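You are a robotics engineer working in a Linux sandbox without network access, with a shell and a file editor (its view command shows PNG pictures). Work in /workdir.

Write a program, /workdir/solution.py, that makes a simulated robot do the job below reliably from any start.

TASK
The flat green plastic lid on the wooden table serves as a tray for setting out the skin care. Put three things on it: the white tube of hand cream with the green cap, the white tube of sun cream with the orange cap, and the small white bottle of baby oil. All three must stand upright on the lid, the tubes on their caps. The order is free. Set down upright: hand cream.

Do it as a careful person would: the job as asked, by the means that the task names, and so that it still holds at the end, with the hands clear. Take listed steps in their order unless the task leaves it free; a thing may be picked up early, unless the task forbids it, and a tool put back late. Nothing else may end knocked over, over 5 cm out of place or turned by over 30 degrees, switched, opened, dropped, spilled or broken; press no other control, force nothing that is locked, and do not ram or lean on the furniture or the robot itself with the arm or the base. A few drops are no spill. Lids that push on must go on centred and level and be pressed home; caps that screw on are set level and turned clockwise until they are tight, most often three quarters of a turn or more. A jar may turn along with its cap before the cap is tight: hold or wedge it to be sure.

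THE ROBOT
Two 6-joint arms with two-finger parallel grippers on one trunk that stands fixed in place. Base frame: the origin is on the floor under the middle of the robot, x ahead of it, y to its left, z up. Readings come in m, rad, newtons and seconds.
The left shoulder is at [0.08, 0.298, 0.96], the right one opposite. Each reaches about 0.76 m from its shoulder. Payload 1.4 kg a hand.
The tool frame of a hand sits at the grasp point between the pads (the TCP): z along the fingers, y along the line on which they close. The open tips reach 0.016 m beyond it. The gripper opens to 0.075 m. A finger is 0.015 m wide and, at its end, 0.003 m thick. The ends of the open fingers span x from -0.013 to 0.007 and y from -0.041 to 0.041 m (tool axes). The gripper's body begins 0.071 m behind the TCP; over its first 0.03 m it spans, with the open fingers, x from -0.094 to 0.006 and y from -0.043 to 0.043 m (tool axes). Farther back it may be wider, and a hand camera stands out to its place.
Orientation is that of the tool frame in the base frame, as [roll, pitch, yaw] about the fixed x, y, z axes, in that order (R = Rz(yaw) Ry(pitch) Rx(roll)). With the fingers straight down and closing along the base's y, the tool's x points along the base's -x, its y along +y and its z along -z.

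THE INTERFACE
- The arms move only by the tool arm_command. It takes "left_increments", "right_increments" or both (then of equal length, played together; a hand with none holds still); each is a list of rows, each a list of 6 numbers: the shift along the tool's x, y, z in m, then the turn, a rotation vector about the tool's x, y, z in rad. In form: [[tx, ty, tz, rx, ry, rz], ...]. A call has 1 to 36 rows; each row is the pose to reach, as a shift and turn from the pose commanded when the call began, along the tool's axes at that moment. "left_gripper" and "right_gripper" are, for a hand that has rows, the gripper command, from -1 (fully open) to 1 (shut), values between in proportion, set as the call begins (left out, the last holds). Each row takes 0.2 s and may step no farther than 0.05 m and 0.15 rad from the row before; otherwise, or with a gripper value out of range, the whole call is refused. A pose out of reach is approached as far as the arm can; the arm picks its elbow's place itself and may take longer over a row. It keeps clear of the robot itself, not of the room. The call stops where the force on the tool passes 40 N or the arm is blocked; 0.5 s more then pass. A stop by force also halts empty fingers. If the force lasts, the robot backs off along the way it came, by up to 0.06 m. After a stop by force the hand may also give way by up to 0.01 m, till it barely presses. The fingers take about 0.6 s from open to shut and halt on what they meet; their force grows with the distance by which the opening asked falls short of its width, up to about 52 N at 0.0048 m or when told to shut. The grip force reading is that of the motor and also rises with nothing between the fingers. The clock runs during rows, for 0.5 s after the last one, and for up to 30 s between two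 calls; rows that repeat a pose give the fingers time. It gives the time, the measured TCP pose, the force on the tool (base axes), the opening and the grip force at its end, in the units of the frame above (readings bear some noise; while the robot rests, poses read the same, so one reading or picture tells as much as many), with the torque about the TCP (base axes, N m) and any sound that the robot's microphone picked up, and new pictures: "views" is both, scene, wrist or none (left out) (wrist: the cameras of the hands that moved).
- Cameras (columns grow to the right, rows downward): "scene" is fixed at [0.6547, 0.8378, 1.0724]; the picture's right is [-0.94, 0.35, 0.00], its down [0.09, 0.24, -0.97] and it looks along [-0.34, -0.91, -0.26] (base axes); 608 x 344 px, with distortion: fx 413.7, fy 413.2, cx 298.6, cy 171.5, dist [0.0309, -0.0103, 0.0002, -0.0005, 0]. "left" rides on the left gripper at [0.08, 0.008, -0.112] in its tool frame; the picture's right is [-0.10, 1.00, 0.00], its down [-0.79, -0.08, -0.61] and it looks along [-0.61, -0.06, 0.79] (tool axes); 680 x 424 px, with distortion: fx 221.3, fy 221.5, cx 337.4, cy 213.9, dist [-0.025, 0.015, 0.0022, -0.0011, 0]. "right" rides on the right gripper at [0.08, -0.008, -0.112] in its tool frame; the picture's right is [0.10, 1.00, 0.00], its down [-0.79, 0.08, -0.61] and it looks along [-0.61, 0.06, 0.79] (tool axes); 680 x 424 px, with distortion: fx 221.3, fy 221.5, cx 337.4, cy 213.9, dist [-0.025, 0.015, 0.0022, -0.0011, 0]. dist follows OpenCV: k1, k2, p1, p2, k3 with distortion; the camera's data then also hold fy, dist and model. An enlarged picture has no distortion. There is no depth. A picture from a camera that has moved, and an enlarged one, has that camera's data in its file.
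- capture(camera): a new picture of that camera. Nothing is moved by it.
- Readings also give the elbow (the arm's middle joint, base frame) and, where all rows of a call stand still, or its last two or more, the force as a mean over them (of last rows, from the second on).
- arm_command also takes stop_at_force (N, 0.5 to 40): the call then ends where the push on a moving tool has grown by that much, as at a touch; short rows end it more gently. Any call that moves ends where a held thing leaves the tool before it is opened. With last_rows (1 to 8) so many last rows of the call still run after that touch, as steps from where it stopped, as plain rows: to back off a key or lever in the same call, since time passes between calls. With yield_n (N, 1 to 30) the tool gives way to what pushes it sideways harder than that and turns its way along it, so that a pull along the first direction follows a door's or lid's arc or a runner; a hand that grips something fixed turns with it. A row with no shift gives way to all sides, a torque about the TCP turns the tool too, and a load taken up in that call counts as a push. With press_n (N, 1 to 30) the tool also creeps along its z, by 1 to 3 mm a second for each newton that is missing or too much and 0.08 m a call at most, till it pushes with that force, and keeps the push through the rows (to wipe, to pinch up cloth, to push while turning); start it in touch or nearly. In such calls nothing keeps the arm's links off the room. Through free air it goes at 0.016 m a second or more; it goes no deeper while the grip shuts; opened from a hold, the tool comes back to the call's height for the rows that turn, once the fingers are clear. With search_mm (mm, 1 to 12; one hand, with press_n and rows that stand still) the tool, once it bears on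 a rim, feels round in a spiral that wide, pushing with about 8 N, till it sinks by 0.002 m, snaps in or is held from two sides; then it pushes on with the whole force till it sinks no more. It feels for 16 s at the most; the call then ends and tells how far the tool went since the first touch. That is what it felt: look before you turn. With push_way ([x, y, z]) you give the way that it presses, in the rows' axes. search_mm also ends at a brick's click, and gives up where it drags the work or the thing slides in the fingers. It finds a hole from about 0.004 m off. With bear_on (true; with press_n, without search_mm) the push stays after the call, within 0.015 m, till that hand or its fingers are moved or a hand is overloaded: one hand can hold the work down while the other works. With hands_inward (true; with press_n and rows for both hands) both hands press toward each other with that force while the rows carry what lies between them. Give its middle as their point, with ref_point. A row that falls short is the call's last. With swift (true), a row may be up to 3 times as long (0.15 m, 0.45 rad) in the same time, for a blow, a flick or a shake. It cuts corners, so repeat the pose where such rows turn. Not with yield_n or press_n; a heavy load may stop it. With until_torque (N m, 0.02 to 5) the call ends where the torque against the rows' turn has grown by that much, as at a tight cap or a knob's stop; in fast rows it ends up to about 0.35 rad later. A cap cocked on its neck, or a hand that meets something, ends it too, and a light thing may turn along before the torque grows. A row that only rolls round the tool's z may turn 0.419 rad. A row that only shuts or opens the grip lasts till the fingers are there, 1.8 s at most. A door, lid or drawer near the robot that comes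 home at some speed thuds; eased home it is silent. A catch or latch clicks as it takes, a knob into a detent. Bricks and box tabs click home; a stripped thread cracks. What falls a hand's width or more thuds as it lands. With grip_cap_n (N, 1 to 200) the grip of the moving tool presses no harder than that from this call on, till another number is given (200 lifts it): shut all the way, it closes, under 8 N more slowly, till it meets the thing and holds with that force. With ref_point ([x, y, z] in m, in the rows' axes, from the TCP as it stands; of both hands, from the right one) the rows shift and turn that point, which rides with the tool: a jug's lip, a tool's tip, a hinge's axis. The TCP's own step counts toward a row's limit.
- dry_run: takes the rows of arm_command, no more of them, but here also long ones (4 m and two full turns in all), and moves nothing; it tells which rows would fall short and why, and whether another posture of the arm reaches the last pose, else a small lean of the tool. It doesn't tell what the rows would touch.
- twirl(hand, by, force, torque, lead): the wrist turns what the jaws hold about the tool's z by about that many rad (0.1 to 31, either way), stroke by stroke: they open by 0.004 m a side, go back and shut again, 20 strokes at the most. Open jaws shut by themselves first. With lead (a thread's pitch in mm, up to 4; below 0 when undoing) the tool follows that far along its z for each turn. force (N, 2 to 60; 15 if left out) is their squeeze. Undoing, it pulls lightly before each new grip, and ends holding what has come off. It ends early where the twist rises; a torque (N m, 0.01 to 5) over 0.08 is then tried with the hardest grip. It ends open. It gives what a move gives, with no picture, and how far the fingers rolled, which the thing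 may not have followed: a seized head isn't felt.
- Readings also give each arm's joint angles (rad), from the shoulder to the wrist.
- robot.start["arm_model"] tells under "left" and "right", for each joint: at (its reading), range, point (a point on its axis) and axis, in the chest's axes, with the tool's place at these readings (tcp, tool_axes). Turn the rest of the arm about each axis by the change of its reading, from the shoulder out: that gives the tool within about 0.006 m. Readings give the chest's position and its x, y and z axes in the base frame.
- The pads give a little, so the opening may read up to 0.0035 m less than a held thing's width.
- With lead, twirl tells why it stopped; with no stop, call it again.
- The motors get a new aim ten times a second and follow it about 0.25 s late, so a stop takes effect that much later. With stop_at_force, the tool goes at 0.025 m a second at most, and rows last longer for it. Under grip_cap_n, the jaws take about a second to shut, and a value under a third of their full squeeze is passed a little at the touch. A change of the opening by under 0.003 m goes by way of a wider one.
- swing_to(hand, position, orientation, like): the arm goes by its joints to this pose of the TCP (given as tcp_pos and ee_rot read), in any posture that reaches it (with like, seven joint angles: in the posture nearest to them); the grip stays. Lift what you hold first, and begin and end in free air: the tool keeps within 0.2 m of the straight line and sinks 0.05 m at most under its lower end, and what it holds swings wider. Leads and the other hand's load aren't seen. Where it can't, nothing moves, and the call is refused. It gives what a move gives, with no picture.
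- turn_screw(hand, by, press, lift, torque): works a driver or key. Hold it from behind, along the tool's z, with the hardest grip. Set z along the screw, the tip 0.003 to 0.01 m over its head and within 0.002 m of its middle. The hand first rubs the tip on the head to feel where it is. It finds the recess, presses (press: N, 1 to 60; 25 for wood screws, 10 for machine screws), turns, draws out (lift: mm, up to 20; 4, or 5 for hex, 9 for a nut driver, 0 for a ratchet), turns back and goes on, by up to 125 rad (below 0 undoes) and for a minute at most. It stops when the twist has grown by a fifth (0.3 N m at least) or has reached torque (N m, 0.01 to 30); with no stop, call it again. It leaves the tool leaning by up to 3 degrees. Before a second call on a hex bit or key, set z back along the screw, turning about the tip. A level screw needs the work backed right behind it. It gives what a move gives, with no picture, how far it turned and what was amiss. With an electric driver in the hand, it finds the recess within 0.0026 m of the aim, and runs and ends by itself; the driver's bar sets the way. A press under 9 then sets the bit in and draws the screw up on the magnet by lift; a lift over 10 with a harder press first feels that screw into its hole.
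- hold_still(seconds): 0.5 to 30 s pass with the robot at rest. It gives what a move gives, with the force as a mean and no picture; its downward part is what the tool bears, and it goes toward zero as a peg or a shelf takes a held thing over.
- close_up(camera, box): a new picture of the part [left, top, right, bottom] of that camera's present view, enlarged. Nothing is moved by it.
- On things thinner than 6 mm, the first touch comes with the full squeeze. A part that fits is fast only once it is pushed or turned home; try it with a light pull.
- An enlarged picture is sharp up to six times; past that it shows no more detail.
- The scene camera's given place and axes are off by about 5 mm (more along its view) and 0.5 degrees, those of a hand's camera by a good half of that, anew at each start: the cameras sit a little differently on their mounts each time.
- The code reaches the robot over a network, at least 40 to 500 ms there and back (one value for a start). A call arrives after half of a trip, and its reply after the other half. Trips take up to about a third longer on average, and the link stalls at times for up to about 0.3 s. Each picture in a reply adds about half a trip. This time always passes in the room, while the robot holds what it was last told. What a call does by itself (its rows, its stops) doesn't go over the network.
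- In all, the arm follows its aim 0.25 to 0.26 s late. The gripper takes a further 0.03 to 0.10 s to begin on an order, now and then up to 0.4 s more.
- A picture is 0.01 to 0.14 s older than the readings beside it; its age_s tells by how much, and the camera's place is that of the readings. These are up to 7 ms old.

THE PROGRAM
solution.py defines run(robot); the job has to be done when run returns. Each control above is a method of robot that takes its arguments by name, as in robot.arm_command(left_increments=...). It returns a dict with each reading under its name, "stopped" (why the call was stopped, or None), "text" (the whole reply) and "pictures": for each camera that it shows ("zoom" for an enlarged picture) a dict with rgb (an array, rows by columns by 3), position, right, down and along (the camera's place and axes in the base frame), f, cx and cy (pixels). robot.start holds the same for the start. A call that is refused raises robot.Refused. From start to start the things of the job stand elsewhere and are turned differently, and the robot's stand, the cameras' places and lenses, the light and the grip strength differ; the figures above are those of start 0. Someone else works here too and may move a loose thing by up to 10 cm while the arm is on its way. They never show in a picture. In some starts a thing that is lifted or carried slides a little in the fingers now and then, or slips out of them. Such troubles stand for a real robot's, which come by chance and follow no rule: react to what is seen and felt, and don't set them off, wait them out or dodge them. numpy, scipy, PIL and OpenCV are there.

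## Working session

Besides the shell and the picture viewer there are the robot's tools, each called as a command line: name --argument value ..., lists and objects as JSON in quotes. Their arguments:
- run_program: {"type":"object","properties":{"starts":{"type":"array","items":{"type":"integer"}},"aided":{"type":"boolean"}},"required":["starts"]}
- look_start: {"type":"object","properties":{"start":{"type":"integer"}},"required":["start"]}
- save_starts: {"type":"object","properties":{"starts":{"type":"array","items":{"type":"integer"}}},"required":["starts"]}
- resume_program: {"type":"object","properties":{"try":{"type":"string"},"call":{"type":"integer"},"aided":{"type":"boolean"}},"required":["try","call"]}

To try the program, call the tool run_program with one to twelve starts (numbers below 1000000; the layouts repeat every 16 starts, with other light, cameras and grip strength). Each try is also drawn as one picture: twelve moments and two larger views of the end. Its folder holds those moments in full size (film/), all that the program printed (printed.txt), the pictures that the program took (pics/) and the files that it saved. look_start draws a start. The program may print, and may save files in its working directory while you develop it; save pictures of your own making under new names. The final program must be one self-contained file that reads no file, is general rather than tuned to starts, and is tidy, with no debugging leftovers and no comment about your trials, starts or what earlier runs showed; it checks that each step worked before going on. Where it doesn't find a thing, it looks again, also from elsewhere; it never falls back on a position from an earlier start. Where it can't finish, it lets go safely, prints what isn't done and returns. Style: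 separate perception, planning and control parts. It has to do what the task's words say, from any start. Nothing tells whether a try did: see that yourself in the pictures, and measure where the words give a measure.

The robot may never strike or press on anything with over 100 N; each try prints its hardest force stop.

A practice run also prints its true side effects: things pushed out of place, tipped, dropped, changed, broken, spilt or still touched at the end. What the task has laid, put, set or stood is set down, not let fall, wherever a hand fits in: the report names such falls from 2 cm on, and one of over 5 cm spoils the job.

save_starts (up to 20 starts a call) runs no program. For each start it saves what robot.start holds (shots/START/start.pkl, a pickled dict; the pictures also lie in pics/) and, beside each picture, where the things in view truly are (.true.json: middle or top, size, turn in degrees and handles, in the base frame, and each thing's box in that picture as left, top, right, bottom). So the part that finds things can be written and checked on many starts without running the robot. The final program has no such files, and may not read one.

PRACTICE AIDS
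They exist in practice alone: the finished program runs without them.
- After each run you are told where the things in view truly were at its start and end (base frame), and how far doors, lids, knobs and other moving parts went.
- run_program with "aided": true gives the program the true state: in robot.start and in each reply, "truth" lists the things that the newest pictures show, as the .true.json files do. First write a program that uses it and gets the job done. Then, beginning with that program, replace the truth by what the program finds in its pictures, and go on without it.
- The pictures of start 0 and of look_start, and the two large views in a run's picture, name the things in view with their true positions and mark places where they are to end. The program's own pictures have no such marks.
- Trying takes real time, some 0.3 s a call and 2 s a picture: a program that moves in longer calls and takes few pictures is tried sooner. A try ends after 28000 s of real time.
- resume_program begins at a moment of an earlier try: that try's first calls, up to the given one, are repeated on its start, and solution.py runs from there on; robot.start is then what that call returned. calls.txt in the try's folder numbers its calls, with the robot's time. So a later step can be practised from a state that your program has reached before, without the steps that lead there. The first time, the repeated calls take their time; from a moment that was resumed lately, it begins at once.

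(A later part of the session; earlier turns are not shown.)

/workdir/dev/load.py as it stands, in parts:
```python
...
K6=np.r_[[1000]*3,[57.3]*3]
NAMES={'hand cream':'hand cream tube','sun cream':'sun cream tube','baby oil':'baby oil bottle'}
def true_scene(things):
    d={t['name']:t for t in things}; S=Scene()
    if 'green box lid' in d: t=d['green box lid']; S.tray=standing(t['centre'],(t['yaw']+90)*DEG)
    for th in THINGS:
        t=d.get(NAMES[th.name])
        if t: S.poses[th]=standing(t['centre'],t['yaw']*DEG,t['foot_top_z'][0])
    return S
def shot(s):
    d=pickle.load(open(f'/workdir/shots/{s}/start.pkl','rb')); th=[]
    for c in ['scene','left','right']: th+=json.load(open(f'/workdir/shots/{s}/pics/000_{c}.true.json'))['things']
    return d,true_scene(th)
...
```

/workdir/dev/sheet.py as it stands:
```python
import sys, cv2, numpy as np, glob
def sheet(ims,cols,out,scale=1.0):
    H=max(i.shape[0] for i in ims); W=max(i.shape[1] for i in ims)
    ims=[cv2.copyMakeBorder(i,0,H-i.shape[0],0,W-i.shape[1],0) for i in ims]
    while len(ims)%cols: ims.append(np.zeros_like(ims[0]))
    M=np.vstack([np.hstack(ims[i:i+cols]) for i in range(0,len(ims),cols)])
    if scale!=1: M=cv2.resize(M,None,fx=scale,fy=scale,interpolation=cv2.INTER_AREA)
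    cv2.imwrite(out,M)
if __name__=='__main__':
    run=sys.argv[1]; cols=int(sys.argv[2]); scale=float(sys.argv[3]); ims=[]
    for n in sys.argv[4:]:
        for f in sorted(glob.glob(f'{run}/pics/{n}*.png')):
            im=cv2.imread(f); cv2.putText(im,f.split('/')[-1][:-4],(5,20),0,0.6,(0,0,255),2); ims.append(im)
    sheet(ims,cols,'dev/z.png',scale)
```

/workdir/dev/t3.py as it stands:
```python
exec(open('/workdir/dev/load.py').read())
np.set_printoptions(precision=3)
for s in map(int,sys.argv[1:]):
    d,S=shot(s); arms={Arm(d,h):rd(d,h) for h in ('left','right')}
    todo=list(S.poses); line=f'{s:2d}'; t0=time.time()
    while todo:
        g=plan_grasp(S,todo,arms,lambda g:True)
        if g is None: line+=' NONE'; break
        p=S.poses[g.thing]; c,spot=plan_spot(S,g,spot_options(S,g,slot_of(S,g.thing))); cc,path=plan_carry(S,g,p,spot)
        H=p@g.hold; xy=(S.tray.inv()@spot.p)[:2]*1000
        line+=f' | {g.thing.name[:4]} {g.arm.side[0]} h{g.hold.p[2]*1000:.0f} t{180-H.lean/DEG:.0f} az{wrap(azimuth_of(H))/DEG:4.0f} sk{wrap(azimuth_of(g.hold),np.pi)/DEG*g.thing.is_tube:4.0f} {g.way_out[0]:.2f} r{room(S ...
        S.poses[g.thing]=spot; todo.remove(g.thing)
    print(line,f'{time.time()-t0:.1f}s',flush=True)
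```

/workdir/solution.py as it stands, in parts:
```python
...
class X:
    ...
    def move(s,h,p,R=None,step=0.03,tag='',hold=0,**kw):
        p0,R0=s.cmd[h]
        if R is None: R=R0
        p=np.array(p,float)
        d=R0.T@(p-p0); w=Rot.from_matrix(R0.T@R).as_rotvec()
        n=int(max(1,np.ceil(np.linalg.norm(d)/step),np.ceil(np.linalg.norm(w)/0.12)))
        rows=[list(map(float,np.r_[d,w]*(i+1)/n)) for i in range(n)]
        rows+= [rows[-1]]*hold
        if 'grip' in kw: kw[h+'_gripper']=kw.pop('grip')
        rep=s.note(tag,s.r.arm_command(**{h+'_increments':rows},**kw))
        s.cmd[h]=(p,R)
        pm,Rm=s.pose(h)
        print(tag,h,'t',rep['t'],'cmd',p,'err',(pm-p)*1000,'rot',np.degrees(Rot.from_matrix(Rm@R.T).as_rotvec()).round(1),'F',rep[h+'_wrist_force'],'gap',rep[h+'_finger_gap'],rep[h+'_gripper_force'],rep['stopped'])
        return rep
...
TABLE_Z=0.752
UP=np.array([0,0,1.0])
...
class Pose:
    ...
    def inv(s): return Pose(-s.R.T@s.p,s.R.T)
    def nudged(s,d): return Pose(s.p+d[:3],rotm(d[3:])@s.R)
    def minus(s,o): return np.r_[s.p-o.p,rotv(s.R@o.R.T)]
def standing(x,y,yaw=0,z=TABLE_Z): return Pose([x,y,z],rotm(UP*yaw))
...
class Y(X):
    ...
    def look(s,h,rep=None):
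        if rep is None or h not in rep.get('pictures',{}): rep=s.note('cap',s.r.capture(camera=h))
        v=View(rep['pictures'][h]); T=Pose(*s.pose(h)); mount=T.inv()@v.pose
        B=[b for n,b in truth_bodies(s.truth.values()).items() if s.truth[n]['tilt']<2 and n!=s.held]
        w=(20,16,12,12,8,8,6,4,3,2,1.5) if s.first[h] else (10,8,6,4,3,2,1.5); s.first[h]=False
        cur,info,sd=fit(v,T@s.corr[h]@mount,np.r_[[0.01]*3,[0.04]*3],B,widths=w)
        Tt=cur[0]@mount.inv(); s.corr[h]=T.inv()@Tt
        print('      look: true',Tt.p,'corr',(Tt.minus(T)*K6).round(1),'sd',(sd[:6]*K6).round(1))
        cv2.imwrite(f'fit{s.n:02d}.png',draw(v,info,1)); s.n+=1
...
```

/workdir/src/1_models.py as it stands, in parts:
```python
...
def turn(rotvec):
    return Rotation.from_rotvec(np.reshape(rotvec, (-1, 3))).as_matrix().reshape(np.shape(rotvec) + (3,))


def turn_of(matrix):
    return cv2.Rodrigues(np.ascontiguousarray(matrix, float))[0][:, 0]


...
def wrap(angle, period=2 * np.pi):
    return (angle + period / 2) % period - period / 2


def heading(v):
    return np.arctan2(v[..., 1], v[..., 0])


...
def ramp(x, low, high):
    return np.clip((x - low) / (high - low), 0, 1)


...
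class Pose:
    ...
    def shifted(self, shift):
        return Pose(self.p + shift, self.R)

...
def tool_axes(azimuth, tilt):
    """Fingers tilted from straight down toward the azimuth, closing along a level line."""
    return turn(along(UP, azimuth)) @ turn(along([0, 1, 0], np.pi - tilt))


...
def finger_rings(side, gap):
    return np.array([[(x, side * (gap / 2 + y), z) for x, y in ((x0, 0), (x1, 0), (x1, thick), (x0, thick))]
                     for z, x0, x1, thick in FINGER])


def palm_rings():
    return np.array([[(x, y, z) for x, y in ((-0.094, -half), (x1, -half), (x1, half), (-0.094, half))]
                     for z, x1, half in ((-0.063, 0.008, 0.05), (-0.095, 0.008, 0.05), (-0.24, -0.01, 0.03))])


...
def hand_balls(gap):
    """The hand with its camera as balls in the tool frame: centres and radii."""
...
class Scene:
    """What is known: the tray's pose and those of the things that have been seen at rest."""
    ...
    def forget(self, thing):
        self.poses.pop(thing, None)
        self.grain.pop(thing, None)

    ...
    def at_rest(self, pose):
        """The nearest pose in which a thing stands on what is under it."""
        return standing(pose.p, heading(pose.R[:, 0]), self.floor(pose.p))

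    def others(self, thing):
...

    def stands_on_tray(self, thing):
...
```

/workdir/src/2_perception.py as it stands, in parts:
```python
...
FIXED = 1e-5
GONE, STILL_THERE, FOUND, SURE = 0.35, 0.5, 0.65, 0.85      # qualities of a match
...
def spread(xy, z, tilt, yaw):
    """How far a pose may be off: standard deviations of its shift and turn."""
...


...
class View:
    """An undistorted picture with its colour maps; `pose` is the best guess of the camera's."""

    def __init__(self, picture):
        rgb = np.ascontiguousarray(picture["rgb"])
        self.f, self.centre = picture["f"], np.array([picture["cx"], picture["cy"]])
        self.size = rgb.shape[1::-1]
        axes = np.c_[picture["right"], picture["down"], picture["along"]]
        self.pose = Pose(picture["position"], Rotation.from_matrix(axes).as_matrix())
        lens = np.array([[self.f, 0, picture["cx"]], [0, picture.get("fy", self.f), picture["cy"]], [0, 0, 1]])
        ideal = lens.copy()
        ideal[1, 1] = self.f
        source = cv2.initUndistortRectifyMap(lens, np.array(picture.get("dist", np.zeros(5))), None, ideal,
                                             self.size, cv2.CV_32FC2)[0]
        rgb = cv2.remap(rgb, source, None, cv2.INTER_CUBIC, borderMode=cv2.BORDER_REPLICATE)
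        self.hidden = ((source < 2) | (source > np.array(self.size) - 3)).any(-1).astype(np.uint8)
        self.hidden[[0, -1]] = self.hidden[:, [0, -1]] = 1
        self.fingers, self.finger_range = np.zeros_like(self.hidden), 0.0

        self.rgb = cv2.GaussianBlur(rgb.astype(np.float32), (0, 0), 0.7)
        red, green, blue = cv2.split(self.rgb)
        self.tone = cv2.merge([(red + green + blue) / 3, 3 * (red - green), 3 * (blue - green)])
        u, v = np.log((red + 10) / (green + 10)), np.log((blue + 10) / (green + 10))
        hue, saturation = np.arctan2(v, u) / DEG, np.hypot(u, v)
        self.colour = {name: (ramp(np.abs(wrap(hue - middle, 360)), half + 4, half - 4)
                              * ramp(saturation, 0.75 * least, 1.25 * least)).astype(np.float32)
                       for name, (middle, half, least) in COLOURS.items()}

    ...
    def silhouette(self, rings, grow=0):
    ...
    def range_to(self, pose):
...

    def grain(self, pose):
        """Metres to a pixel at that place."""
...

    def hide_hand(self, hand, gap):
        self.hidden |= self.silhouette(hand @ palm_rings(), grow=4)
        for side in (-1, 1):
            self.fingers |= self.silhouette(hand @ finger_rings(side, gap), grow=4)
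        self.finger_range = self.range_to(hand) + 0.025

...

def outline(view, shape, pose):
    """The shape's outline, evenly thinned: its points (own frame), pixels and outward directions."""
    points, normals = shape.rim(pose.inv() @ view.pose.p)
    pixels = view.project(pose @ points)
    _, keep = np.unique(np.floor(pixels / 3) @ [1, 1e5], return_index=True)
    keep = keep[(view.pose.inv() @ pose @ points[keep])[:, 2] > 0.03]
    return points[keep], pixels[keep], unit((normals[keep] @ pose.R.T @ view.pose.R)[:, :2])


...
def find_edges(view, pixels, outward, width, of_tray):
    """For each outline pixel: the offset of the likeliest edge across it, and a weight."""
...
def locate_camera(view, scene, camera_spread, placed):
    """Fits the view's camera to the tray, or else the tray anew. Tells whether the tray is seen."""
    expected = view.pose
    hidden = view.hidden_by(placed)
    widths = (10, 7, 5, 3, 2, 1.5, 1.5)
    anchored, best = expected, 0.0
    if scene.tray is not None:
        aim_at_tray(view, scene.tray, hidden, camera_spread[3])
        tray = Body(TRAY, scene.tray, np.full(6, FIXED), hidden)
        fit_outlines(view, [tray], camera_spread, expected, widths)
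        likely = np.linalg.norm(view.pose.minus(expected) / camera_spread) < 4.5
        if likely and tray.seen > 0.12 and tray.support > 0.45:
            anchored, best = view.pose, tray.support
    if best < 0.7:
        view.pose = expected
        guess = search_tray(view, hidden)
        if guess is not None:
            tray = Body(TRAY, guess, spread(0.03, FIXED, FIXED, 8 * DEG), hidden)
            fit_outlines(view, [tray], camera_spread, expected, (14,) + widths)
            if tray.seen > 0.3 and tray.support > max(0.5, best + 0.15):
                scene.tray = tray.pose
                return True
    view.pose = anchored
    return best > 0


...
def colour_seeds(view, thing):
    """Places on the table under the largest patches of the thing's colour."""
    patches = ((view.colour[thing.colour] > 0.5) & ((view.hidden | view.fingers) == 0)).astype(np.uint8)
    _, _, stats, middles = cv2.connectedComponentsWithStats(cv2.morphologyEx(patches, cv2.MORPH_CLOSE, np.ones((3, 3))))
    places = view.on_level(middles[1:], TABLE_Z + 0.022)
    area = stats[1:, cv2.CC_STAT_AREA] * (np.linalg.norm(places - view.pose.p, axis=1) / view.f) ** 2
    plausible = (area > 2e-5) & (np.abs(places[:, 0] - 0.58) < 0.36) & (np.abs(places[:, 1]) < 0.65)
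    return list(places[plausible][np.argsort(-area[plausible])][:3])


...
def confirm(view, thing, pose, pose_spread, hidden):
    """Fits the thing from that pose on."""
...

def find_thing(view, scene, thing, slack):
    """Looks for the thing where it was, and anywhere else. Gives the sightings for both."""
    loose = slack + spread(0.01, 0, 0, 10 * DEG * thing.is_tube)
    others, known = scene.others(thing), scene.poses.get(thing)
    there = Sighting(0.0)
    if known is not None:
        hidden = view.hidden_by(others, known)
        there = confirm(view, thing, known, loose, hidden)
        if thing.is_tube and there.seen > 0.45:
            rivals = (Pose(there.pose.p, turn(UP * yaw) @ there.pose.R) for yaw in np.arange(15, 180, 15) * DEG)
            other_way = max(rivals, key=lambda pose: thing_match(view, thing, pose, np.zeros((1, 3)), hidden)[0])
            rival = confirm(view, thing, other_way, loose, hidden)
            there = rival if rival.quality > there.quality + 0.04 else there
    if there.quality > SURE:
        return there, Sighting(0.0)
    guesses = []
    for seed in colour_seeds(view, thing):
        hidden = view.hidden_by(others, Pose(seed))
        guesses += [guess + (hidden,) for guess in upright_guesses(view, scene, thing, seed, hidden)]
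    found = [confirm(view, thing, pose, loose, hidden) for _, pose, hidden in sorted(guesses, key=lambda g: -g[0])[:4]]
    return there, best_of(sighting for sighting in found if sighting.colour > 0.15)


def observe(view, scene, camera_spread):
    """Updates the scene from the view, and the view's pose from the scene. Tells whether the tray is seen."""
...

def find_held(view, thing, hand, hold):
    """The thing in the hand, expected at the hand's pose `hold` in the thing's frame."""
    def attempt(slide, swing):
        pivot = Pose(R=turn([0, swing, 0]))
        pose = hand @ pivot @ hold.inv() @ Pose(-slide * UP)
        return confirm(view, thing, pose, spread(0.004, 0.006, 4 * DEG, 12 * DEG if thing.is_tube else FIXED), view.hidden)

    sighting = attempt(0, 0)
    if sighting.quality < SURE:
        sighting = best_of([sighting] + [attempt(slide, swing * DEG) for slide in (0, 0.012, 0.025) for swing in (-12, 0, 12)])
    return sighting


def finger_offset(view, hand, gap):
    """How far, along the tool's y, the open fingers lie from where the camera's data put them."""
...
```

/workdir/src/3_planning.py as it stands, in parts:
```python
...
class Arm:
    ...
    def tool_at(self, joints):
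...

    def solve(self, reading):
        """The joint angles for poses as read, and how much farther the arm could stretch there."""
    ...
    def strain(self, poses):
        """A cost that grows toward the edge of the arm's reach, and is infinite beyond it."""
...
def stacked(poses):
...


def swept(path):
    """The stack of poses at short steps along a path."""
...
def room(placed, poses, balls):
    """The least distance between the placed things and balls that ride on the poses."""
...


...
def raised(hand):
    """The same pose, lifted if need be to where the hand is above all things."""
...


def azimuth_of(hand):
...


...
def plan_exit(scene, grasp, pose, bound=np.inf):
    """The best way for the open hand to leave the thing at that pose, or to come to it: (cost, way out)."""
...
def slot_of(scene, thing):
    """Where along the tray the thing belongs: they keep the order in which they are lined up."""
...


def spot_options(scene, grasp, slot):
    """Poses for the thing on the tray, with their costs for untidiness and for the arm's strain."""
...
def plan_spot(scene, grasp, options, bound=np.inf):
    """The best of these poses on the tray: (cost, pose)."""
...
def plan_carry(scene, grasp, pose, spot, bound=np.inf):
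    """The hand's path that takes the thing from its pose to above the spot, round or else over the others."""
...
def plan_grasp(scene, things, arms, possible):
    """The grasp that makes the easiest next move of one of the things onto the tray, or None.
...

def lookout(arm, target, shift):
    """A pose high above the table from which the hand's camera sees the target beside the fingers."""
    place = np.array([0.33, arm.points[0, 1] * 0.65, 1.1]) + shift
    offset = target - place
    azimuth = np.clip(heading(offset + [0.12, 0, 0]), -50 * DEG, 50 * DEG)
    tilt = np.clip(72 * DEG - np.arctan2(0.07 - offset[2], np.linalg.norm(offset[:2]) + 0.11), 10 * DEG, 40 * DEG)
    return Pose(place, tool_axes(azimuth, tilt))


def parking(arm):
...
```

```bash
cd /workdir && python3 - <<'EOF'
p='src/2_perception.py'; s=open(p).read()
s=s.replace("        self.fingers, self.finger_range = np.zeros_like(self.hidden), 0.0\n","        self.screens = []   # of the hands: the range beyond which each hides things, and its mask\n")
i=s.index("    def hide_hand(self"); j=s.index("def outline(")
s=s[:i]+'''    def add_hand(self, hand, gap):
        fingers = [self.silhouette(hand @ finger_rings(side, gap), grow=4) for side in (-1, 1)]
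        self.screens += [(self.range_to(hand) + 0.025, fingers[0] | fingers[1]),
                         (self.range_to(hand) - 0.15, self.silhouette(hand @ palm_rings(), grow=4))]

    def hidden_by(self, placed=(), behind=None):
        """The mask of what can't be seen: `hidden`, and hands and placed things if they are the nearer."""
        limit = np.inf if behind is None else self.range_to(behind)
        mask = self.hidden.copy()
        for beyond, screen in self.screens:
            if beyond < limit:
                mask |= screen
        for thing, pose in placed:
            if self.range_to(pose) < limit:
                mask |= self.silhouette(pose @ thing.coarse_rings, grow=3)
        return mask


'''+s[j:]
s=s.replace("((view.hidden | view.fingers) == 0)","(view.hidden_by() == 0)")
s=s.replace('''        return confirm(view, thing, pose, spread(0.004, 0.006, 4 * DEG, 12 * DEG if thing.is_tube else FIXED), view.hidden)
''','''        return confirm(view, thing, pose, loose, hidden)
''').replace('''    def attempt(slide, swing):''','''    loose, hidden = spread(0.004, 0.006, 4 * DEG, 12 * DEG if thing.is_tube else FIXED), view.hidden_by(behind=hand)

    def attempt(slide, swing):''')
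open(p,'w').write(s)
EOF
cat > src/4_control.py <<'EOF'


# ======================================================================================
# Control
# ======================================================================================

JOINT_LAG = np.array([3, 11, 10, 7, 6, 5]) / 1000   # by which friction holds each joint short of its aim
GRIP_N = 25
BRISK, STEADY, GENTLE = 0.18, 0.1, 0.04             # speeds of the hand
LOOKOUT_SHIFTS = ([0, 0, 0], [0.08, 0, -0.04], [-0.02, 0.14, -0.02], [0.04, -0.14, -0.02])


class Setback(Exception):
    """A step hasn't worked out. The job goes on from a fresh look."""


class Hand:
    """Moves one hand to true poses, making up for soft joints, and keeps track of where it is."""

    def __init__(self, robot, side):
        self.robot, self.side, self.arm = robot, side, Arm(robot.start, side)
        self.note(robot.start)
        self.aim = self.reading                             # as last commanded
        self.bias, self.ways = np.zeros(6), np.zeros(6)     # of the aim from the reading; last ways of the joints
        self.doubt = 1.0                                    # about the arm's error, from 0 to 1
        view = View(robot.start["pictures"][side])
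        self.given_mount = self.reading.inv() @ view.pose
        self.finger_offsets = [finger_offset(view, self.reading, self.gap)]

    def note(self, reply):
        axes = Rotation.from_euler("xyz", reply[f"{self.side}_ee_rot"]).as_matrix()
        self.reading, self.gap = Pose(reply[f"{self.side}_tcp_pos"], axes), reply[f"{self.side}_finger_gap"]

    @property
    def pose(self):
        return self.reading @ self.arm.error

    @property
    def mount(self):
        return Pose([0, -np.median(self.finger_offsets), 0]) @ self.given_mount

    def view(self):
        """A new picture from the hand's camera, placed where that is believed to be."""
        view = View(self.robot.capture(camera=self.side)["pictures"][self.side])
        self.reading = view.pose @ self.given_mount.inv()
        if self.gap > 0.058 and self.pose.p[2] > FREE_Z:
            self.finger_offsets.append(finger_offset(view, self.reading, self.gap))
        view.pose = self.pose @ self.mount
        return view

    def correct(self, view, anchored):
        """Takes over the camera's fitted pose."""
        self.arm.error = self.reading.inv() @ view.pose @ self.mount.inv()
        self.doubt = 0.25 if anchored else max(0.25, 0.7 * self.doubt)

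    def rows_to(self, aims):
        steps = (self.aim.inv() @ aim for aim in aims)
        return [step.p.tolist() + turn_of(step.R).tolist() for step in steps]

    def can_follow(self, path):
        rows = self.rows_to([pose @ self.arm.error.inv() for pose in path])
        return "fall short" not in self.robot.dry_run(**{f"{self.side}_increments": rows})["text"]

    def send(self, aims, gap=None, **options):
        if gap is not None:
            options[f"{self.side}_gripper"] = float(1 - 2 * gap / FULL_GAP)
        reply = self.robot.arm_command(**{f"{self.side}_increments": self.rows_to(aims)}, **options)
        before = self.reading
        self.note(reply)
        step = self.reading.minus(before)
        self.doubt = min(max(self.doubt, 0.75), self.doubt + 1.5 * np.linalg.norm(step * [1, 1, 1, 0.2, 0.2, 0.2]))
        self.aim = aims[-1]
        if reply["stopped"] or "out of reach" in reply["text"]:
            self.aim, self.bias, self.ways = self.reading, np.zeros(6), np.zeros(6)
            raise Setback(f"the {self.side} hand fell short: {reply['stopped'] or 'out of reach'}")

    def go(self, target, speed, gap=None, free=True):
        """Moves straight to a true pose, starting and ending softly. A free move teaches the bias."""
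        wanted = target @ self.arm.error.inv()
        joints, earlier = self.arm.solve(stacked([wanted, wanted.nudged(0.3 * self.reading.minus(wanted))]))[0]
        self.ways = np.where(np.abs(joints - earlier) > 0.001, np.sign(joints - earlier), self.ways)
        lead = self.arm.tool_at(joints + JOINT_LAG * self.ways).minus(self.arm.tool_at(joints))
        step = wanted.nudged(lead + self.bias).minus(self.aim)
        count = int(max(np.linalg.norm(step[:3]) / speed, np.linalg.norm(step[3:]) / min(0.48, 4 * speed)) / 0.2) + 2
        share = np.arange(1, count + 1) / count
        aims = [self.aim.nudged(step * s) for s in share * share * (3 - 2 * share)]
        for first in range(0, count, 36):
            self.send(aims[first:first + 36], gap)
        if free:
            limit = spread(0.015, 0.02, 3 * DEG, 3 * DEG)
            self.bias = np.clip(self.bias + 0.8 * wanted.minus(self.reading), -limit, limit)

    def settle(self, target, speed, tolerance=0.002):
        """The same, and then again till the readings agree."""
        for _ in range(3):
            self.go(target, speed)
            if np.linalg.norm(self.pose.minus(target) * [1, 1, 1, 0.1, 0.1, 0.1]) < tolerance:
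                break

    def travel(self, target, gap=None):
        """Goes up clear of the things, if it isn't yet, and on to a pose up there."""
        if raised(self.pose).p[2] > self.pose.p[2] + 0.012:
            self.go(raised(self.pose), STEADY)
        self.go(target, BRISK, gap)

    def set_gap(self, gap):
        self.send([self.aim] * (6 if gap == 0 else 4), gap, grip_cap_n=GRIP_N)


class Job:
    def __init__(self, robot):
        self.robot, self.scene = robot, Scene()
        self.hands = [Hand(robot, side) for side in ("left", "right")]
        self.scene_camera = None

    # ---- looking

    def look(self, hand, grasp=None):
        """Updates the scene and the hand's pose from its camera, and also the grasp if a thing is held."""
        view = hand.view()
        view.add_hand(hand.pose, hand.gap)
        if grasp:
            held = find_held(view, grasp.thing, hand.pose, grasp.hold)
            if held.quality < STILL_THERE or hand.gap < 0.003:
                raise Setback(f"the {grasp.thing.name} isn't seen in the hand")
            grasp.hold = held.pose.inv() @ hand.pose
            view.hidden |= view.silhouette(held.pose @ grasp.thing.coarse_rings, grow=4)
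        hand.correct(view, observe(view, self.scene, hand.doubt * spread(0.012, 0.012, 2.7 * DEG, 2.7 * DEG)))

    def look_from_side(self, picture=None):
        view = View(picture or self.robot.capture(camera="scene")["pictures"]["scene"])
        doubt = 1.0 if self.scene_camera is None else 0.25
        view.pose = self.scene_camera or view.pose
        for hand in self.hands:
            view.add_hand(hand.pose, hand.gap)
        if observe(view, self.scene, doubt * spread(0.006, 0.005, 0.5 * DEG, 0.5 * DEG)):
            self.scene_camera = self.scene_camera or view.pose

    def survey(self):
        """Looks over the table with both hands, and from further places while something is missing."""
        for shift in LOOKOUT_SHIFTS:
            for hand in self.hands:
                self.make_way_for(hand)
                middle = np.array([0.55, 0.05, TABLE_Z]) if self.scene.tray is None else self.scene.tray.p - [0.1, 0, 0]
                hand.travel(lookout(hand.arm, middle + [0, 2 * shift[1], 0], shift), FULL_GAP)
                self.look(hand)
            if len(self.scene.poses) == len(THINGS):
                break
            self.look_from_side()

    def check_in_place(self, grasp, planned, tolerance):
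        """The thing's pose, if it is still about as planned and the way to it is free."""
        pose = self.scene.poses.get(grasp.thing)
        if pose is not None:
            twist = wrap(heading(pose.R[:, 0]) - heading(planned.R[:, 0]), np.pi) * grasp.thing.is_tube
            pose = Pose(pose.p, turn(UP * twist) @ planned.R)
            if np.linalg.norm(pose.p - planned.p) < tolerance and abs(twist) < 15 * DEG:
                poses = swept(grasp.path(pose))
                if room(self.scene.others(grasp.thing), poses, hand_balls(grasp.gap)) > LEAST_ROOM / 2:
                    return pose
        raise Setback(f"the {grasp.thing.name} or its neighbours aren't as they were")

    # ---- steps

    def hand_of(self, arm):
        return next(hand for hand in self.hands if hand.arm is arm)

    def park(self, hand):
        if np.linalg.norm(hand.pose.p - parking(hand.arm).p) > 0.04:
            hand.travel(parking(hand.arm))

    def make_way_for(self, hand):
        self.park(next(other for other in self.hands if other is not hand))

    def reach_for(self, hand, grasp):
        """Brings the open fingers round the thing, looking again at every stage. Gives the thing's pose."""
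        pose = self.scene.poses[grasp.thing]
        self.make_way_for(hand)
        hand.travel(grasp.path(pose)[2], grasp.gap)
        self.look(hand)
        pose = self.check_in_place(grasp, pose, 0.025)
        try:
            hand.go(grasp.path(pose)[1], STEADY)
            self.look(hand)
            for _ in range(3):
                pose = self.check_in_place(grasp, pose, 0.015)
                hand.settle(grasp.path(pose)[0], GENTLE)
                self.look(hand)
                pose = self.check_in_place(grasp, pose, 0.015)
                if (np.abs((pose @ grasp.hold).inv() @ hand.pose.p) < [0.005, 0.0025, 0.005]).all():
                    break
        except Setback:
            self.withdraw(hand, grasp.path(pose))
            raise
        return pose

    def withdraw(self, hand, path):
        for pose in path[1:]:
            if pose.p[2] > hand.pose.p[2] + 0.005:
                hand.go(pose, STEADY)

    def take(self, hand, grasp, pose):
        grasp.hold = pose.inv() @ hand.pose
        hand.set_gap(0)
        self.scene.held = grasp.thing
        self.scene.forget(grasp.thing)
        if hand.gap < 0.008:
            raise Setback(f"the fingers missed the {grasp.thing.name}")
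        hand.settle(standing(pose.p, heading(pose.R[:, 0]), CARRY_Z) @ grasp.hold, GENTLE, 0.006)

    def carry(self, hand, grasp, slot):
        """Takes the held thing to above a free spot on the tray. Gives that spot."""
        for _ in range(4):
            self.look(hand, grasp)
            pose = hand.pose @ grasp.hold.inv()
            costs, spots = spot_options(self.scene, grasp, slot)
            away = np.linalg.norm((spots.p - pose.p)[:, :2], axis=1)
            away += 0.1 * np.abs(wrap(heading(spots.R[..., 0]) - heading(pose.R[:, 0])))
            _, spot = plan_spot(self.scene, grasp, (costs + 0.5 * ramp(away, 0.01, 0.04), spots))
            if spot is None:
                break
            if np.linalg.norm((spot.p - pose.p)[:2]) < 0.02 and abs(wrap(heading(spot.R[:, 0]) - heading(pose.R[:, 0]))) < 0.3:
                return spot
            _, path = plan_carry(self.scene, grasp, pose, spot)
            if path is None:
                break
            for corner in path[1:]:
                hand.go(corner, STEADY)
        raise Setback(f"no way to a free spot for the {grasp.thing.name}")

    def set_down(self, hand, grasp, spot):
        """Lowers the held thing upright until the spot bears it."""
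        for _ in range(3):
            hand.settle(spot.shifted(0.008 * UP) @ grasp.hold, GENTLE)
            self.look(hand, grasp)
            pose = hand.pose @ grasp.hold.inv()
            spot = standing(spot.p, heading(pose.R[:, 0]), spot.p[2])
            if pose.lean < 3 * DEG and pose.p[2] < spot.p[2] + 0.014:
                break
        spot = standing(pose.p, heading(pose.R[:, 0]), spot.p[2])
        for depth in np.arange(0.006, 0.03, 0.005):
            target = spot.shifted(-depth * UP) @ grasp.hold
            hand.go(target, GENTLE / 2, free=False)
            if hand.pose.p[2] > target.p[2] + 0.004:
                break

    def let_go(self, hand, grasp):
        """Opens the fingers, backs away, and looks whether the thing stands."""
        pose = self.scene.at_rest(hand.pose @ grasp.hold.inv())
        grasp.hold = pose.inv() @ hand.pose
        grasp.way_out = plan_exit(self.scene, grasp, pose)[1] or grasp.way_out
        hand.set_gap(grasp.gap)
        self.scene.held, self.scene.poses[grasp.thing] = None, pose
        path = grasp.path(pose)
        hand.go(path[1], GENTLE)
        self.look(hand)
        self.withdraw(hand, path)

    def move_to_tray(self, grasp):
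        hand, slot = self.hand_of(grasp.arm), slot_of(self.scene, grasp.thing)
        pose = self.reach_for(hand, grasp)
        try:
            self.take(hand, grasp, pose)
            self.set_down(hand, grasp, self.carry(hand, grasp, slot))
        finally:
            self.let_go(hand, grasp)

    # ---- the whole

    def left_to_do(self):
        return [thing for thing in THINGS if not self.scene.stands_on_tray(thing)]

    def next_grasp(self):
        def possible(grasp):
            return self.hand_of(grasp.arm).can_follow(grasp.path(self.scene.poses[grasp.thing])[::-1])

        things = [thing for thing in self.left_to_do() if thing in self.scene.poses]
        return plan_grasp(self.scene, things, {hand.arm: hand.pose for hand in self.hands}, possible)

    def run(self):
        self.look_from_side(self.robot.start["pictures"]["scene"])
        self.survey()
        for _ in range(16):
            try:
                if len(self.scene.poses) < len(THINGS):
                    self.survey()
                grasp = self.next_grasp()
                if grasp is None:
                    break
                self.move_to_tray(grasp)
            except Setback as setback:
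                print(f"Looking again: {setback}.")
        for hand in self.hands:
            self.park(hand)


def run(robot):
    job = Job(robot)
    job.run()
    for thing in job.left_to_do():
        print(f"Not done: the {thing.name} doesn't stand on the tray.")
EOF
cat > dev/dbg.py <<'EOF'


# ---------------------------------------------------------------- DEV ONLY
import pickle, time, copy, traceback
_N={'hand cream':'hand cream tube','sun cream':'sun cream tube','baby oil':'baby oil bottle'}
class _Tap:
    def __init__(s,r):
        s.r=r; s.start=r.start; s.Refused=r.Refused; s.n=0; s.t=0; s.truth={}; s.pic=None; s.log=[]; s.note(r.start)
    def note(s,rep):
        s.t=rep.get('t',s.t)
        for t in rep.get('truth') or []:
            o=s.truth.get(t['name'])
            if o and (np.linalg.norm(np.subtract(o['centre'],t['centre']))>0.004) and t['name']!=_N.get(getattr(_G.get('job') and _G['job'].scene.held,'name',None)): _log('   TRUTH moved',t['name'],o['centre'],'->',t['centre'],t['yaw'],t['tilt'])
            s.truth[t['name']]=t
        for k,p in (rep.get('pictures') or {}).items(): s.pic=(s.n,k,{a:b for a,b in p.items() if a!='rgb'})
        s.log.append({k:v for k,v in rep.items() if k!='pictures'})
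    def __getattr__(s,k):
        def f(**kw):
            s.n+=1
            rep=getattr(s.r,k)(**kw); s.note(rep)
            if rep.get('stopped') or (k=='arm_command' and 'out of reach' in rep['text']) or (k=='dry_run' and 'fall short' in rep['text']): _log('   !!',k,rep.get('stopped'),[l for l in rep['text'].split('\n') if 'reach' in l or 'short' in l])
            if 'sound' in rep.get('text','') or 'heard' in rep.get('text',''): _log('   SOUND',[l for l in rep['text'].split('\n') if 'sound' in l or 'heard' in l])
            return rep
        return f
_G={'looks':[]}
_f=open('log.txt','w')
def _log(*a):
    tap=_G.get('tap'); _f.write((f'{tap.n:3d} {tap.t:6.1f} ' if tap else '')+' '.join(map(str,a))+'\n'); _f.flush()
_K6=np.r_[[1000]*3,[57.3]*3]
def _v(a,n=0): return '['+' '.join(f'{x:.{n}f}' for x in a)+']'
def _wrap(owner,name,after=None,before=None):
    old=owner[name] if isinstance(owner,dict) else getattr(owner,name)
    def new(*a,**k):
        if before: before(*a,**k)
        out=old(*a,**k)
        if after: after(out,*a,**k)
        return out
    if isinstance(owner,dict): owner[name]=new
    else: setattr(owner,name,new)
def _draw(view,items):
    im=np.clip(view.rgb[:,:,::-1],0,255).astype(np.uint8).copy()
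    for shape,pose in items:
        P,uv,n=outline(view,shape,pose)
        if len(P)<2: continue
        off,q=find_edges(view,uv,n,1.5,shape is TRAY)
        for a,c,d in zip(uv,off,q):
            if np.abs(a).max()<3000: cv2.circle(im,(int(round(a[0])),int(round(a[1]))),1,(0,0,255) if abs(c)<1.5 and d>0.3 else (255,0,0),-1)
    return im
def _pp(p): return None if p is None else (p.p,p.R)
def _obs_before(view,scene,cs):
    tap=_G['tap']; _G['q']={}; _G['p0']=view.pose
    _G['looks'].append(dict(pic=tap.pic,cam=_pp(view.pose),spread=cs,tray=_pp(scene.tray),poses={t.name:_pp(p) for t,p in scene.poses.items()},grain={t.name:g for t,g in scene.grain.items()},held=getattr(scene.held,'name',None),hold=_G.get('hold'),hands={h.side:(_pp(h.pose),h.gap) for h in _G['job'].hands},truth=copy.deepcopy(tap.truth)))
def _obs_after(out,view,scene,cs):
    tap=_G['tap']; line=f'look {tap.pic[1]} tray={int(out)} d{_v(view.pose.minus(_G["p0"])*_K6)}'
    tt=tap.truth.get('green box lid'); al=Pose()
    if tt and scene.tray is not None: al=standing(tt['centre'],wrap((tt['yaw']+90)*DEG-heading(scene.tray.R[:,0]),np.pi)+heading(scene.tray.R[:,0]))@scene.tray.inv()
    for th in THINGS:
        if th in _G['q']:
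            a,b=_G['q'][th]; line+=f' | {th.name[:4]} {a.quality:.2f}/{a.seen:.1f}'+(f'/{b.quality:.2f}' if b.quality else '')
            t=tap.truth.get(_N[th.name])
            if th not in scene.poses: line+=' -'
            elif t:
                p=al@scene.poses[th]; line+=f' e{_v(((p@[0,0,th.height/2])-t["centre"])[:2]*1000)}'+(f'{wrap(heading(p.R[:,0])/DEG-t["yaw"],180):.0f}' if th.is_tube else '')
    items=[(t.shape,p) for t,p in scene.poses.items()]+([(TRAY,scene.tray)] if scene.tray is not None else [])
    if _G.get('held'):
        th,s=_G.pop('held'); p=view.pose@_G['p0'].inv()@s.pose; items.append((th.shape,p)); t=tap.truth.get(_N[th.name])
        hold=s.pose.inv()@_G['hand']
        line+=f' || held q{s.quality:.2f} z{(p.p[2]-TABLE_Z)*1000:.0f} lean{p.lean/DEG:.1f} hold{_v(hold.p*1000)} t{180-hold.lean/DEG:.0f}'+(f' TRUE z{(t["centre"][2]-th.height/2-TABLE_Z)*1000:.0f} tilt{t["tilt"]}' if t else '')
    _log(line)
    im=_draw(view,items); cv2.putText(im,f'{tap.n}',(5,20),0,0.7,(0,255,255),2); cv2.imwrite(f'fit{tap.n:03d}.jpg',im,[1,88])
def _go_after(out,h,target,speed,*a,**k): _log(f'  go {h.side[0]} {_v(target.p*1000)} az{wrap(azimuth_of(target))/DEG:.0f} t{180-target.lean/DEG:.0f} miss{_v(h.pose.minus(target)*_K6,1)} bias{_v(h.bias[:3]*1000)} gap{h.gap*1000:.1f}')
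_wrap(globals(),'observe',_obs_after,_obs_before)
_wrap(globals(),'find_thing',lambda out,view,scene,thing,*a,**k:_G['q'].__setitem__(thing,out))
_wrap(globals(),'find_held',lambda out,view,thing,hand,hold,*a:(_G.update(held=(thing,out),hand=hand,hold=_pp(hold)), out.quality<STILL_THERE and _log('   held quality',out.quality)))
_wrap(Hand,'go',_go_after)
_wrap(Hand,'set_gap',lambda out,h,gap:_log(f'  gap {gap} -> {h.gap}'))
for _n in ('survey','reach_for','take','carry','set_down','let_go'):
    if hasattr(Job,_n): _wrap(Job,_n,before=lambda *a,_n=_n,**k:_log('==',_n,*[g.thing.name+' '+g.arm.side+f' out{g.way_out} gap{g.gap}' for g in a if isinstance(g,Grasp) and _n=='reach_for']))
_wrap(Job,'__init__',lambda out,j,r:(_G.update(job=j),_log('finger offsets',[h.finger_offsets for h in j.hands])))
_wrap(Setback,'__init__',before=lambda s,*a:_log('SETBACK',*a))
_run=run
def run(robot):
    _G['tap']=tap=_Tap(robot); t0=time.process_time()
    try: _run(tap)
    finally:
        _log('END cpu',time.process_time()-t0,[np.round(np.array(h.finger_offsets)*1000,1).tolist() for h in _G['job'].hands])
        pickle.dump(dict(looks=_G['looks'],log=tap.log),open('looks.pkl','wb'))
EOF
cat > dev/build.sh <<'EOF'
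#!/bin/sh
# build.sh [final]
cd /workdir
if [ "$1" = final ]; then cat src/*.py > solution.py; else cat src/*.py dev/dbg.py > solution.py; fi
python3 -m py_compile solution.py && rm -rf __pycache__ && wc -l solution.py
EOF
chmod +x dev/build.sh; dev/build.sh; df -h /workdir | tail -1
timeout 100 python3 - <<'EOF'
exec(open('/workdir/dev/load.py').read())
np.set_printoptions(precision=2)
for s in (0,1,8,12):
  d,S=shot(s)
  for h in ('left','right'):
    a=Arm(d,h); print(s,h,'park',a.strain(parking(a)),end=' ')
    for sh in LOOKOUT_SHIFTS:
        L=lookout(a,S.tray.p-[.1,0,0]+[0,2*sh[1],0],sh); print(f'| {a.strain(L):.2f} t{180-L.lean/DEG:.0f} az{wrap(azimuth_of(L))/DEG:.0f} q4 {a.solve(L)[0][3]:.2f}',end=' ')
    print()
EOF
```

```text
1322 solution.py
/dev/vda        252G  1.7G   80G   2% /
0 left park 0.22108309419689395 | inf t16 az6 q4 1.58 | inf t11 az9 q4 1.60 | 0.00 t25 az29 q4 1.34 | inf t17 az-23 q4 1.62 
0 right park 0.22246941593635397 | 0.00 t36 az50 q4 1.24 | 0.00 t37 az50 q4 1.04 | 0.00 t40 az50 q4 0.92 | 0.65 t29 az49 q4 1.46 
1 left park 0.22102587126582296 | 0.51 t21 az-10 q4 1.45 | 0.22 t17 az-13 q4 1.41 | 0.00 t24 az12 q4 1.31 | 0.00 t26 az-34 q4 1.31 
1 right park 0.2217301662691166 | 0.00 t32 az44 q4 1.26 | 0.00 t33 az50 q4 1.13 | 0.00 t40 az50 q4 0.92 | 0.11 t25 az32 q4 1.39 
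8 left park 0.21739768691024813 | 0.01 t26 az-11 q4 1.35 | 0.00 t23 az-13 q4 1.26 | 0.00 t28 az9 q4 1.24 | 0.00 t29 az-31 q4 1.20 
8 right park 0.2192491045188401 | 0.00 t34 az38 q4 1.20 | 0.00 t34 az44 q4 1.07 | 0.00 t40 az47 q4 0.92 | 0.00 t28 az26 q4 1.30 
12 left park 0.21830536468262401 | 0.07 t24 az-11 q4 1.38 | 0.00 t21 az-14 q4 1.30 | 0.00 t27 az9 q4 1.26 | 0.00 t28 az-32 q4 1.23 
12 right park 0.22006079405020126 | 0.00 t33 az40 q4 1.23 | 0.00 t33 az46 q4 1.09 | 0.00 t40 az49 q4 0.92 | 0.00 t27 az27 q4 1.33 
```

```bash
cd /workdir && python3 - <<'EOF'
p='src/3_planning.py'; s=open(p).read()
i=s.index('def lookout(')
s=s[:i]+'''def lookout(arm, target, shift):
    """A pose high above the table from which the hand's camera sees the target beside the fingers."""
    place = np.array([0.29, arm.points[0, 1] * 0.65, 1.09]) + shift
    return Pose(place, tool_axes(np.clip(heading(target - place + [0.2, 0, 0]), -35 * DEG, 35 * DEG), 25 * DEG))


def parking(arm):
    return Pose([0.3, arm.points[0, 1] * 1.35, 1.04], tool_axes(0.0, 20 * DEG))
'''
open(p,'w').write(s)
EOF
dev/build.sh; wc -l src/*
```

```text
1319 solution.py
  267 src/1_models.py
  399 src/2_perception.py
  265 src/3_planning.py
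  301 src/4_control.py
 1232 total
```

run_program --starts '[0]' --aided true

```text
start 0: the program crashed; ended at 5 s after 3 calls; force stops 0; side effects: none; picture: runs/007_start0/film.png
truly, at the start (base frame, m): hand cream tube middle [0.489, -0.029, 0.822], turned -13.0 degrees; green box lid middle [0.6, 0.228, 0.759], turned -90.0 degrees; sun cream tube middle [0.358, 0.105, 0.822], turned 57.0 degrees; baby oil bottle middle [0.346, 0.356, 0.818], turned -167.0 degrees; lid middle [0.346, 0.356, 0.879], turned -167.0 degrees; clamp light button middle [0.253, 0.573, 0.846], slid to -0.0 (shut 0.0, open 0.003)
truly, at the end (base frame, m): hand cream tube middle [0.489, -0.029, 0.822], turned -13.0 degrees; green box lid middle [0.6, 0.228, 0.759], turned -90.0 degrees; sun cream tube middle [0.358, 0.105, 0.822], turned 57.0 degrees; baby oil bottle middle [0.346, 0.356, 0.818], turned -167.0 degrees; lid middle [0.346, 0.356, 0.879], turned -167.0 degrees; clamp light button middle [0.253, 0.573, 0.846], slid to -0.0 (shut 0.0, open 0.003)
truly, parts that move: clamp light button slides from 0 (shut) to 3 (open) mm: -0 at the start, -0 to -0 on the way, -0 at the end
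Traceback (most recent call last):
  File "solution.py", line 1316, in run
    try: _run(tap)
         ~~~~^^^^^
  File "solution.py", line 1230, in run
    job.run()
    ~~~~~~~^^
  File "solution.py", line 1213, in run
    self.survey()
    ~~~~~~~~~~~^^
  File "solution.py", line 1267, in new
    out=old(*a,**k)
  File "solution.py", line 1077, in survey
    self.look(hand)
    ~~~~~~~~~^^^^^^
  File "solution.py", line 1059, in look
    hand.correct(view, observe(view, self.scene, hand.doubt * spread(0.012, 0.012, 2.7 * DEG, 2.7 * DEG)))
                       ~~~~~~~^^^^^^^^^^^^^^^^^^^^^^^^^^^^^^^^^^^^^^^^^^^^^^^^^^^^^^^^^^^^^^^^^^^^^^^^^^^
  File "solution.py", line 1267, in new
    out=old(*a,**k)
  File "solution.py", line 630, in observe
    tray = [Body(TRAY, scene.tray, np.full(6, FIXED), view.hidden_by(sighted.poses.items()))] * tray_seen
           ~~~~~~~~~~~~~~~~~~~~~~~~~~~~~~~~~~~~~~~~~~~~~~~~~~~~~~~~~~~~~~~~~~~~~~~~~~~~~~~~~~~^~~~~~~~~~~
TypeError: can't multiply sequence by non-int of type 'numpy.bool'
```

```bash
cd /workdir && sed -i 's/    return best > 0$/    return bool(best > 0)/' src/2_perception.py && dev/build.sh
```

```text
1319 solution.py
```

run_program --starts '[0]' --aided true

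```text
start 0: the program ran to its end; ended at 128 s after 86 calls; force stops 0; side effects: none; picture: runs/008_start0/film.png
truly, at the start (base frame, m): hand cream tube middle [0.489, -0.029, 0.822], turned -13.0 degrees; green box lid middle [0.6, 0.228, 0.759], turned -90.0 degrees; sun cream tube middle [0.358, 0.105, 0.822], turned 57.0 degrees; baby oil bottle middle [0.346, 0.356, 0.818], turned -167.0 degrees; lid middle [0.346, 0.356, 0.879], turned -167.0 degrees; clamp light button middle [0.253, 0.573, 0.846], slid to -0.0 (shut 0.0, open 0.003)
truly, at the end (base frame, m): hand cream tube middle [0.599, 0.122, 0.835], turned -18.0 degrees; green box lid middle [0.6, 0.228, 0.759], turned -90.0 degrees; sun cream tube middle [0.636, 0.203, 0.835], turned 145.0 degrees; baby oil bottle middle [0.596, 0.332, 0.832], turned 160.0 degrees; clamp light button middle [0.253, 0.573, 0.846], slid to -0.0 (shut 0.0, open 0.003); lid middle [0.596, 0.332, 0.893], turned 160.0 degrees
truly, parts that move: clamp light button slides from 0 (shut) to 3 (open) mm: -0 at the start, -0 to -0 on the way, -0 at the end
```

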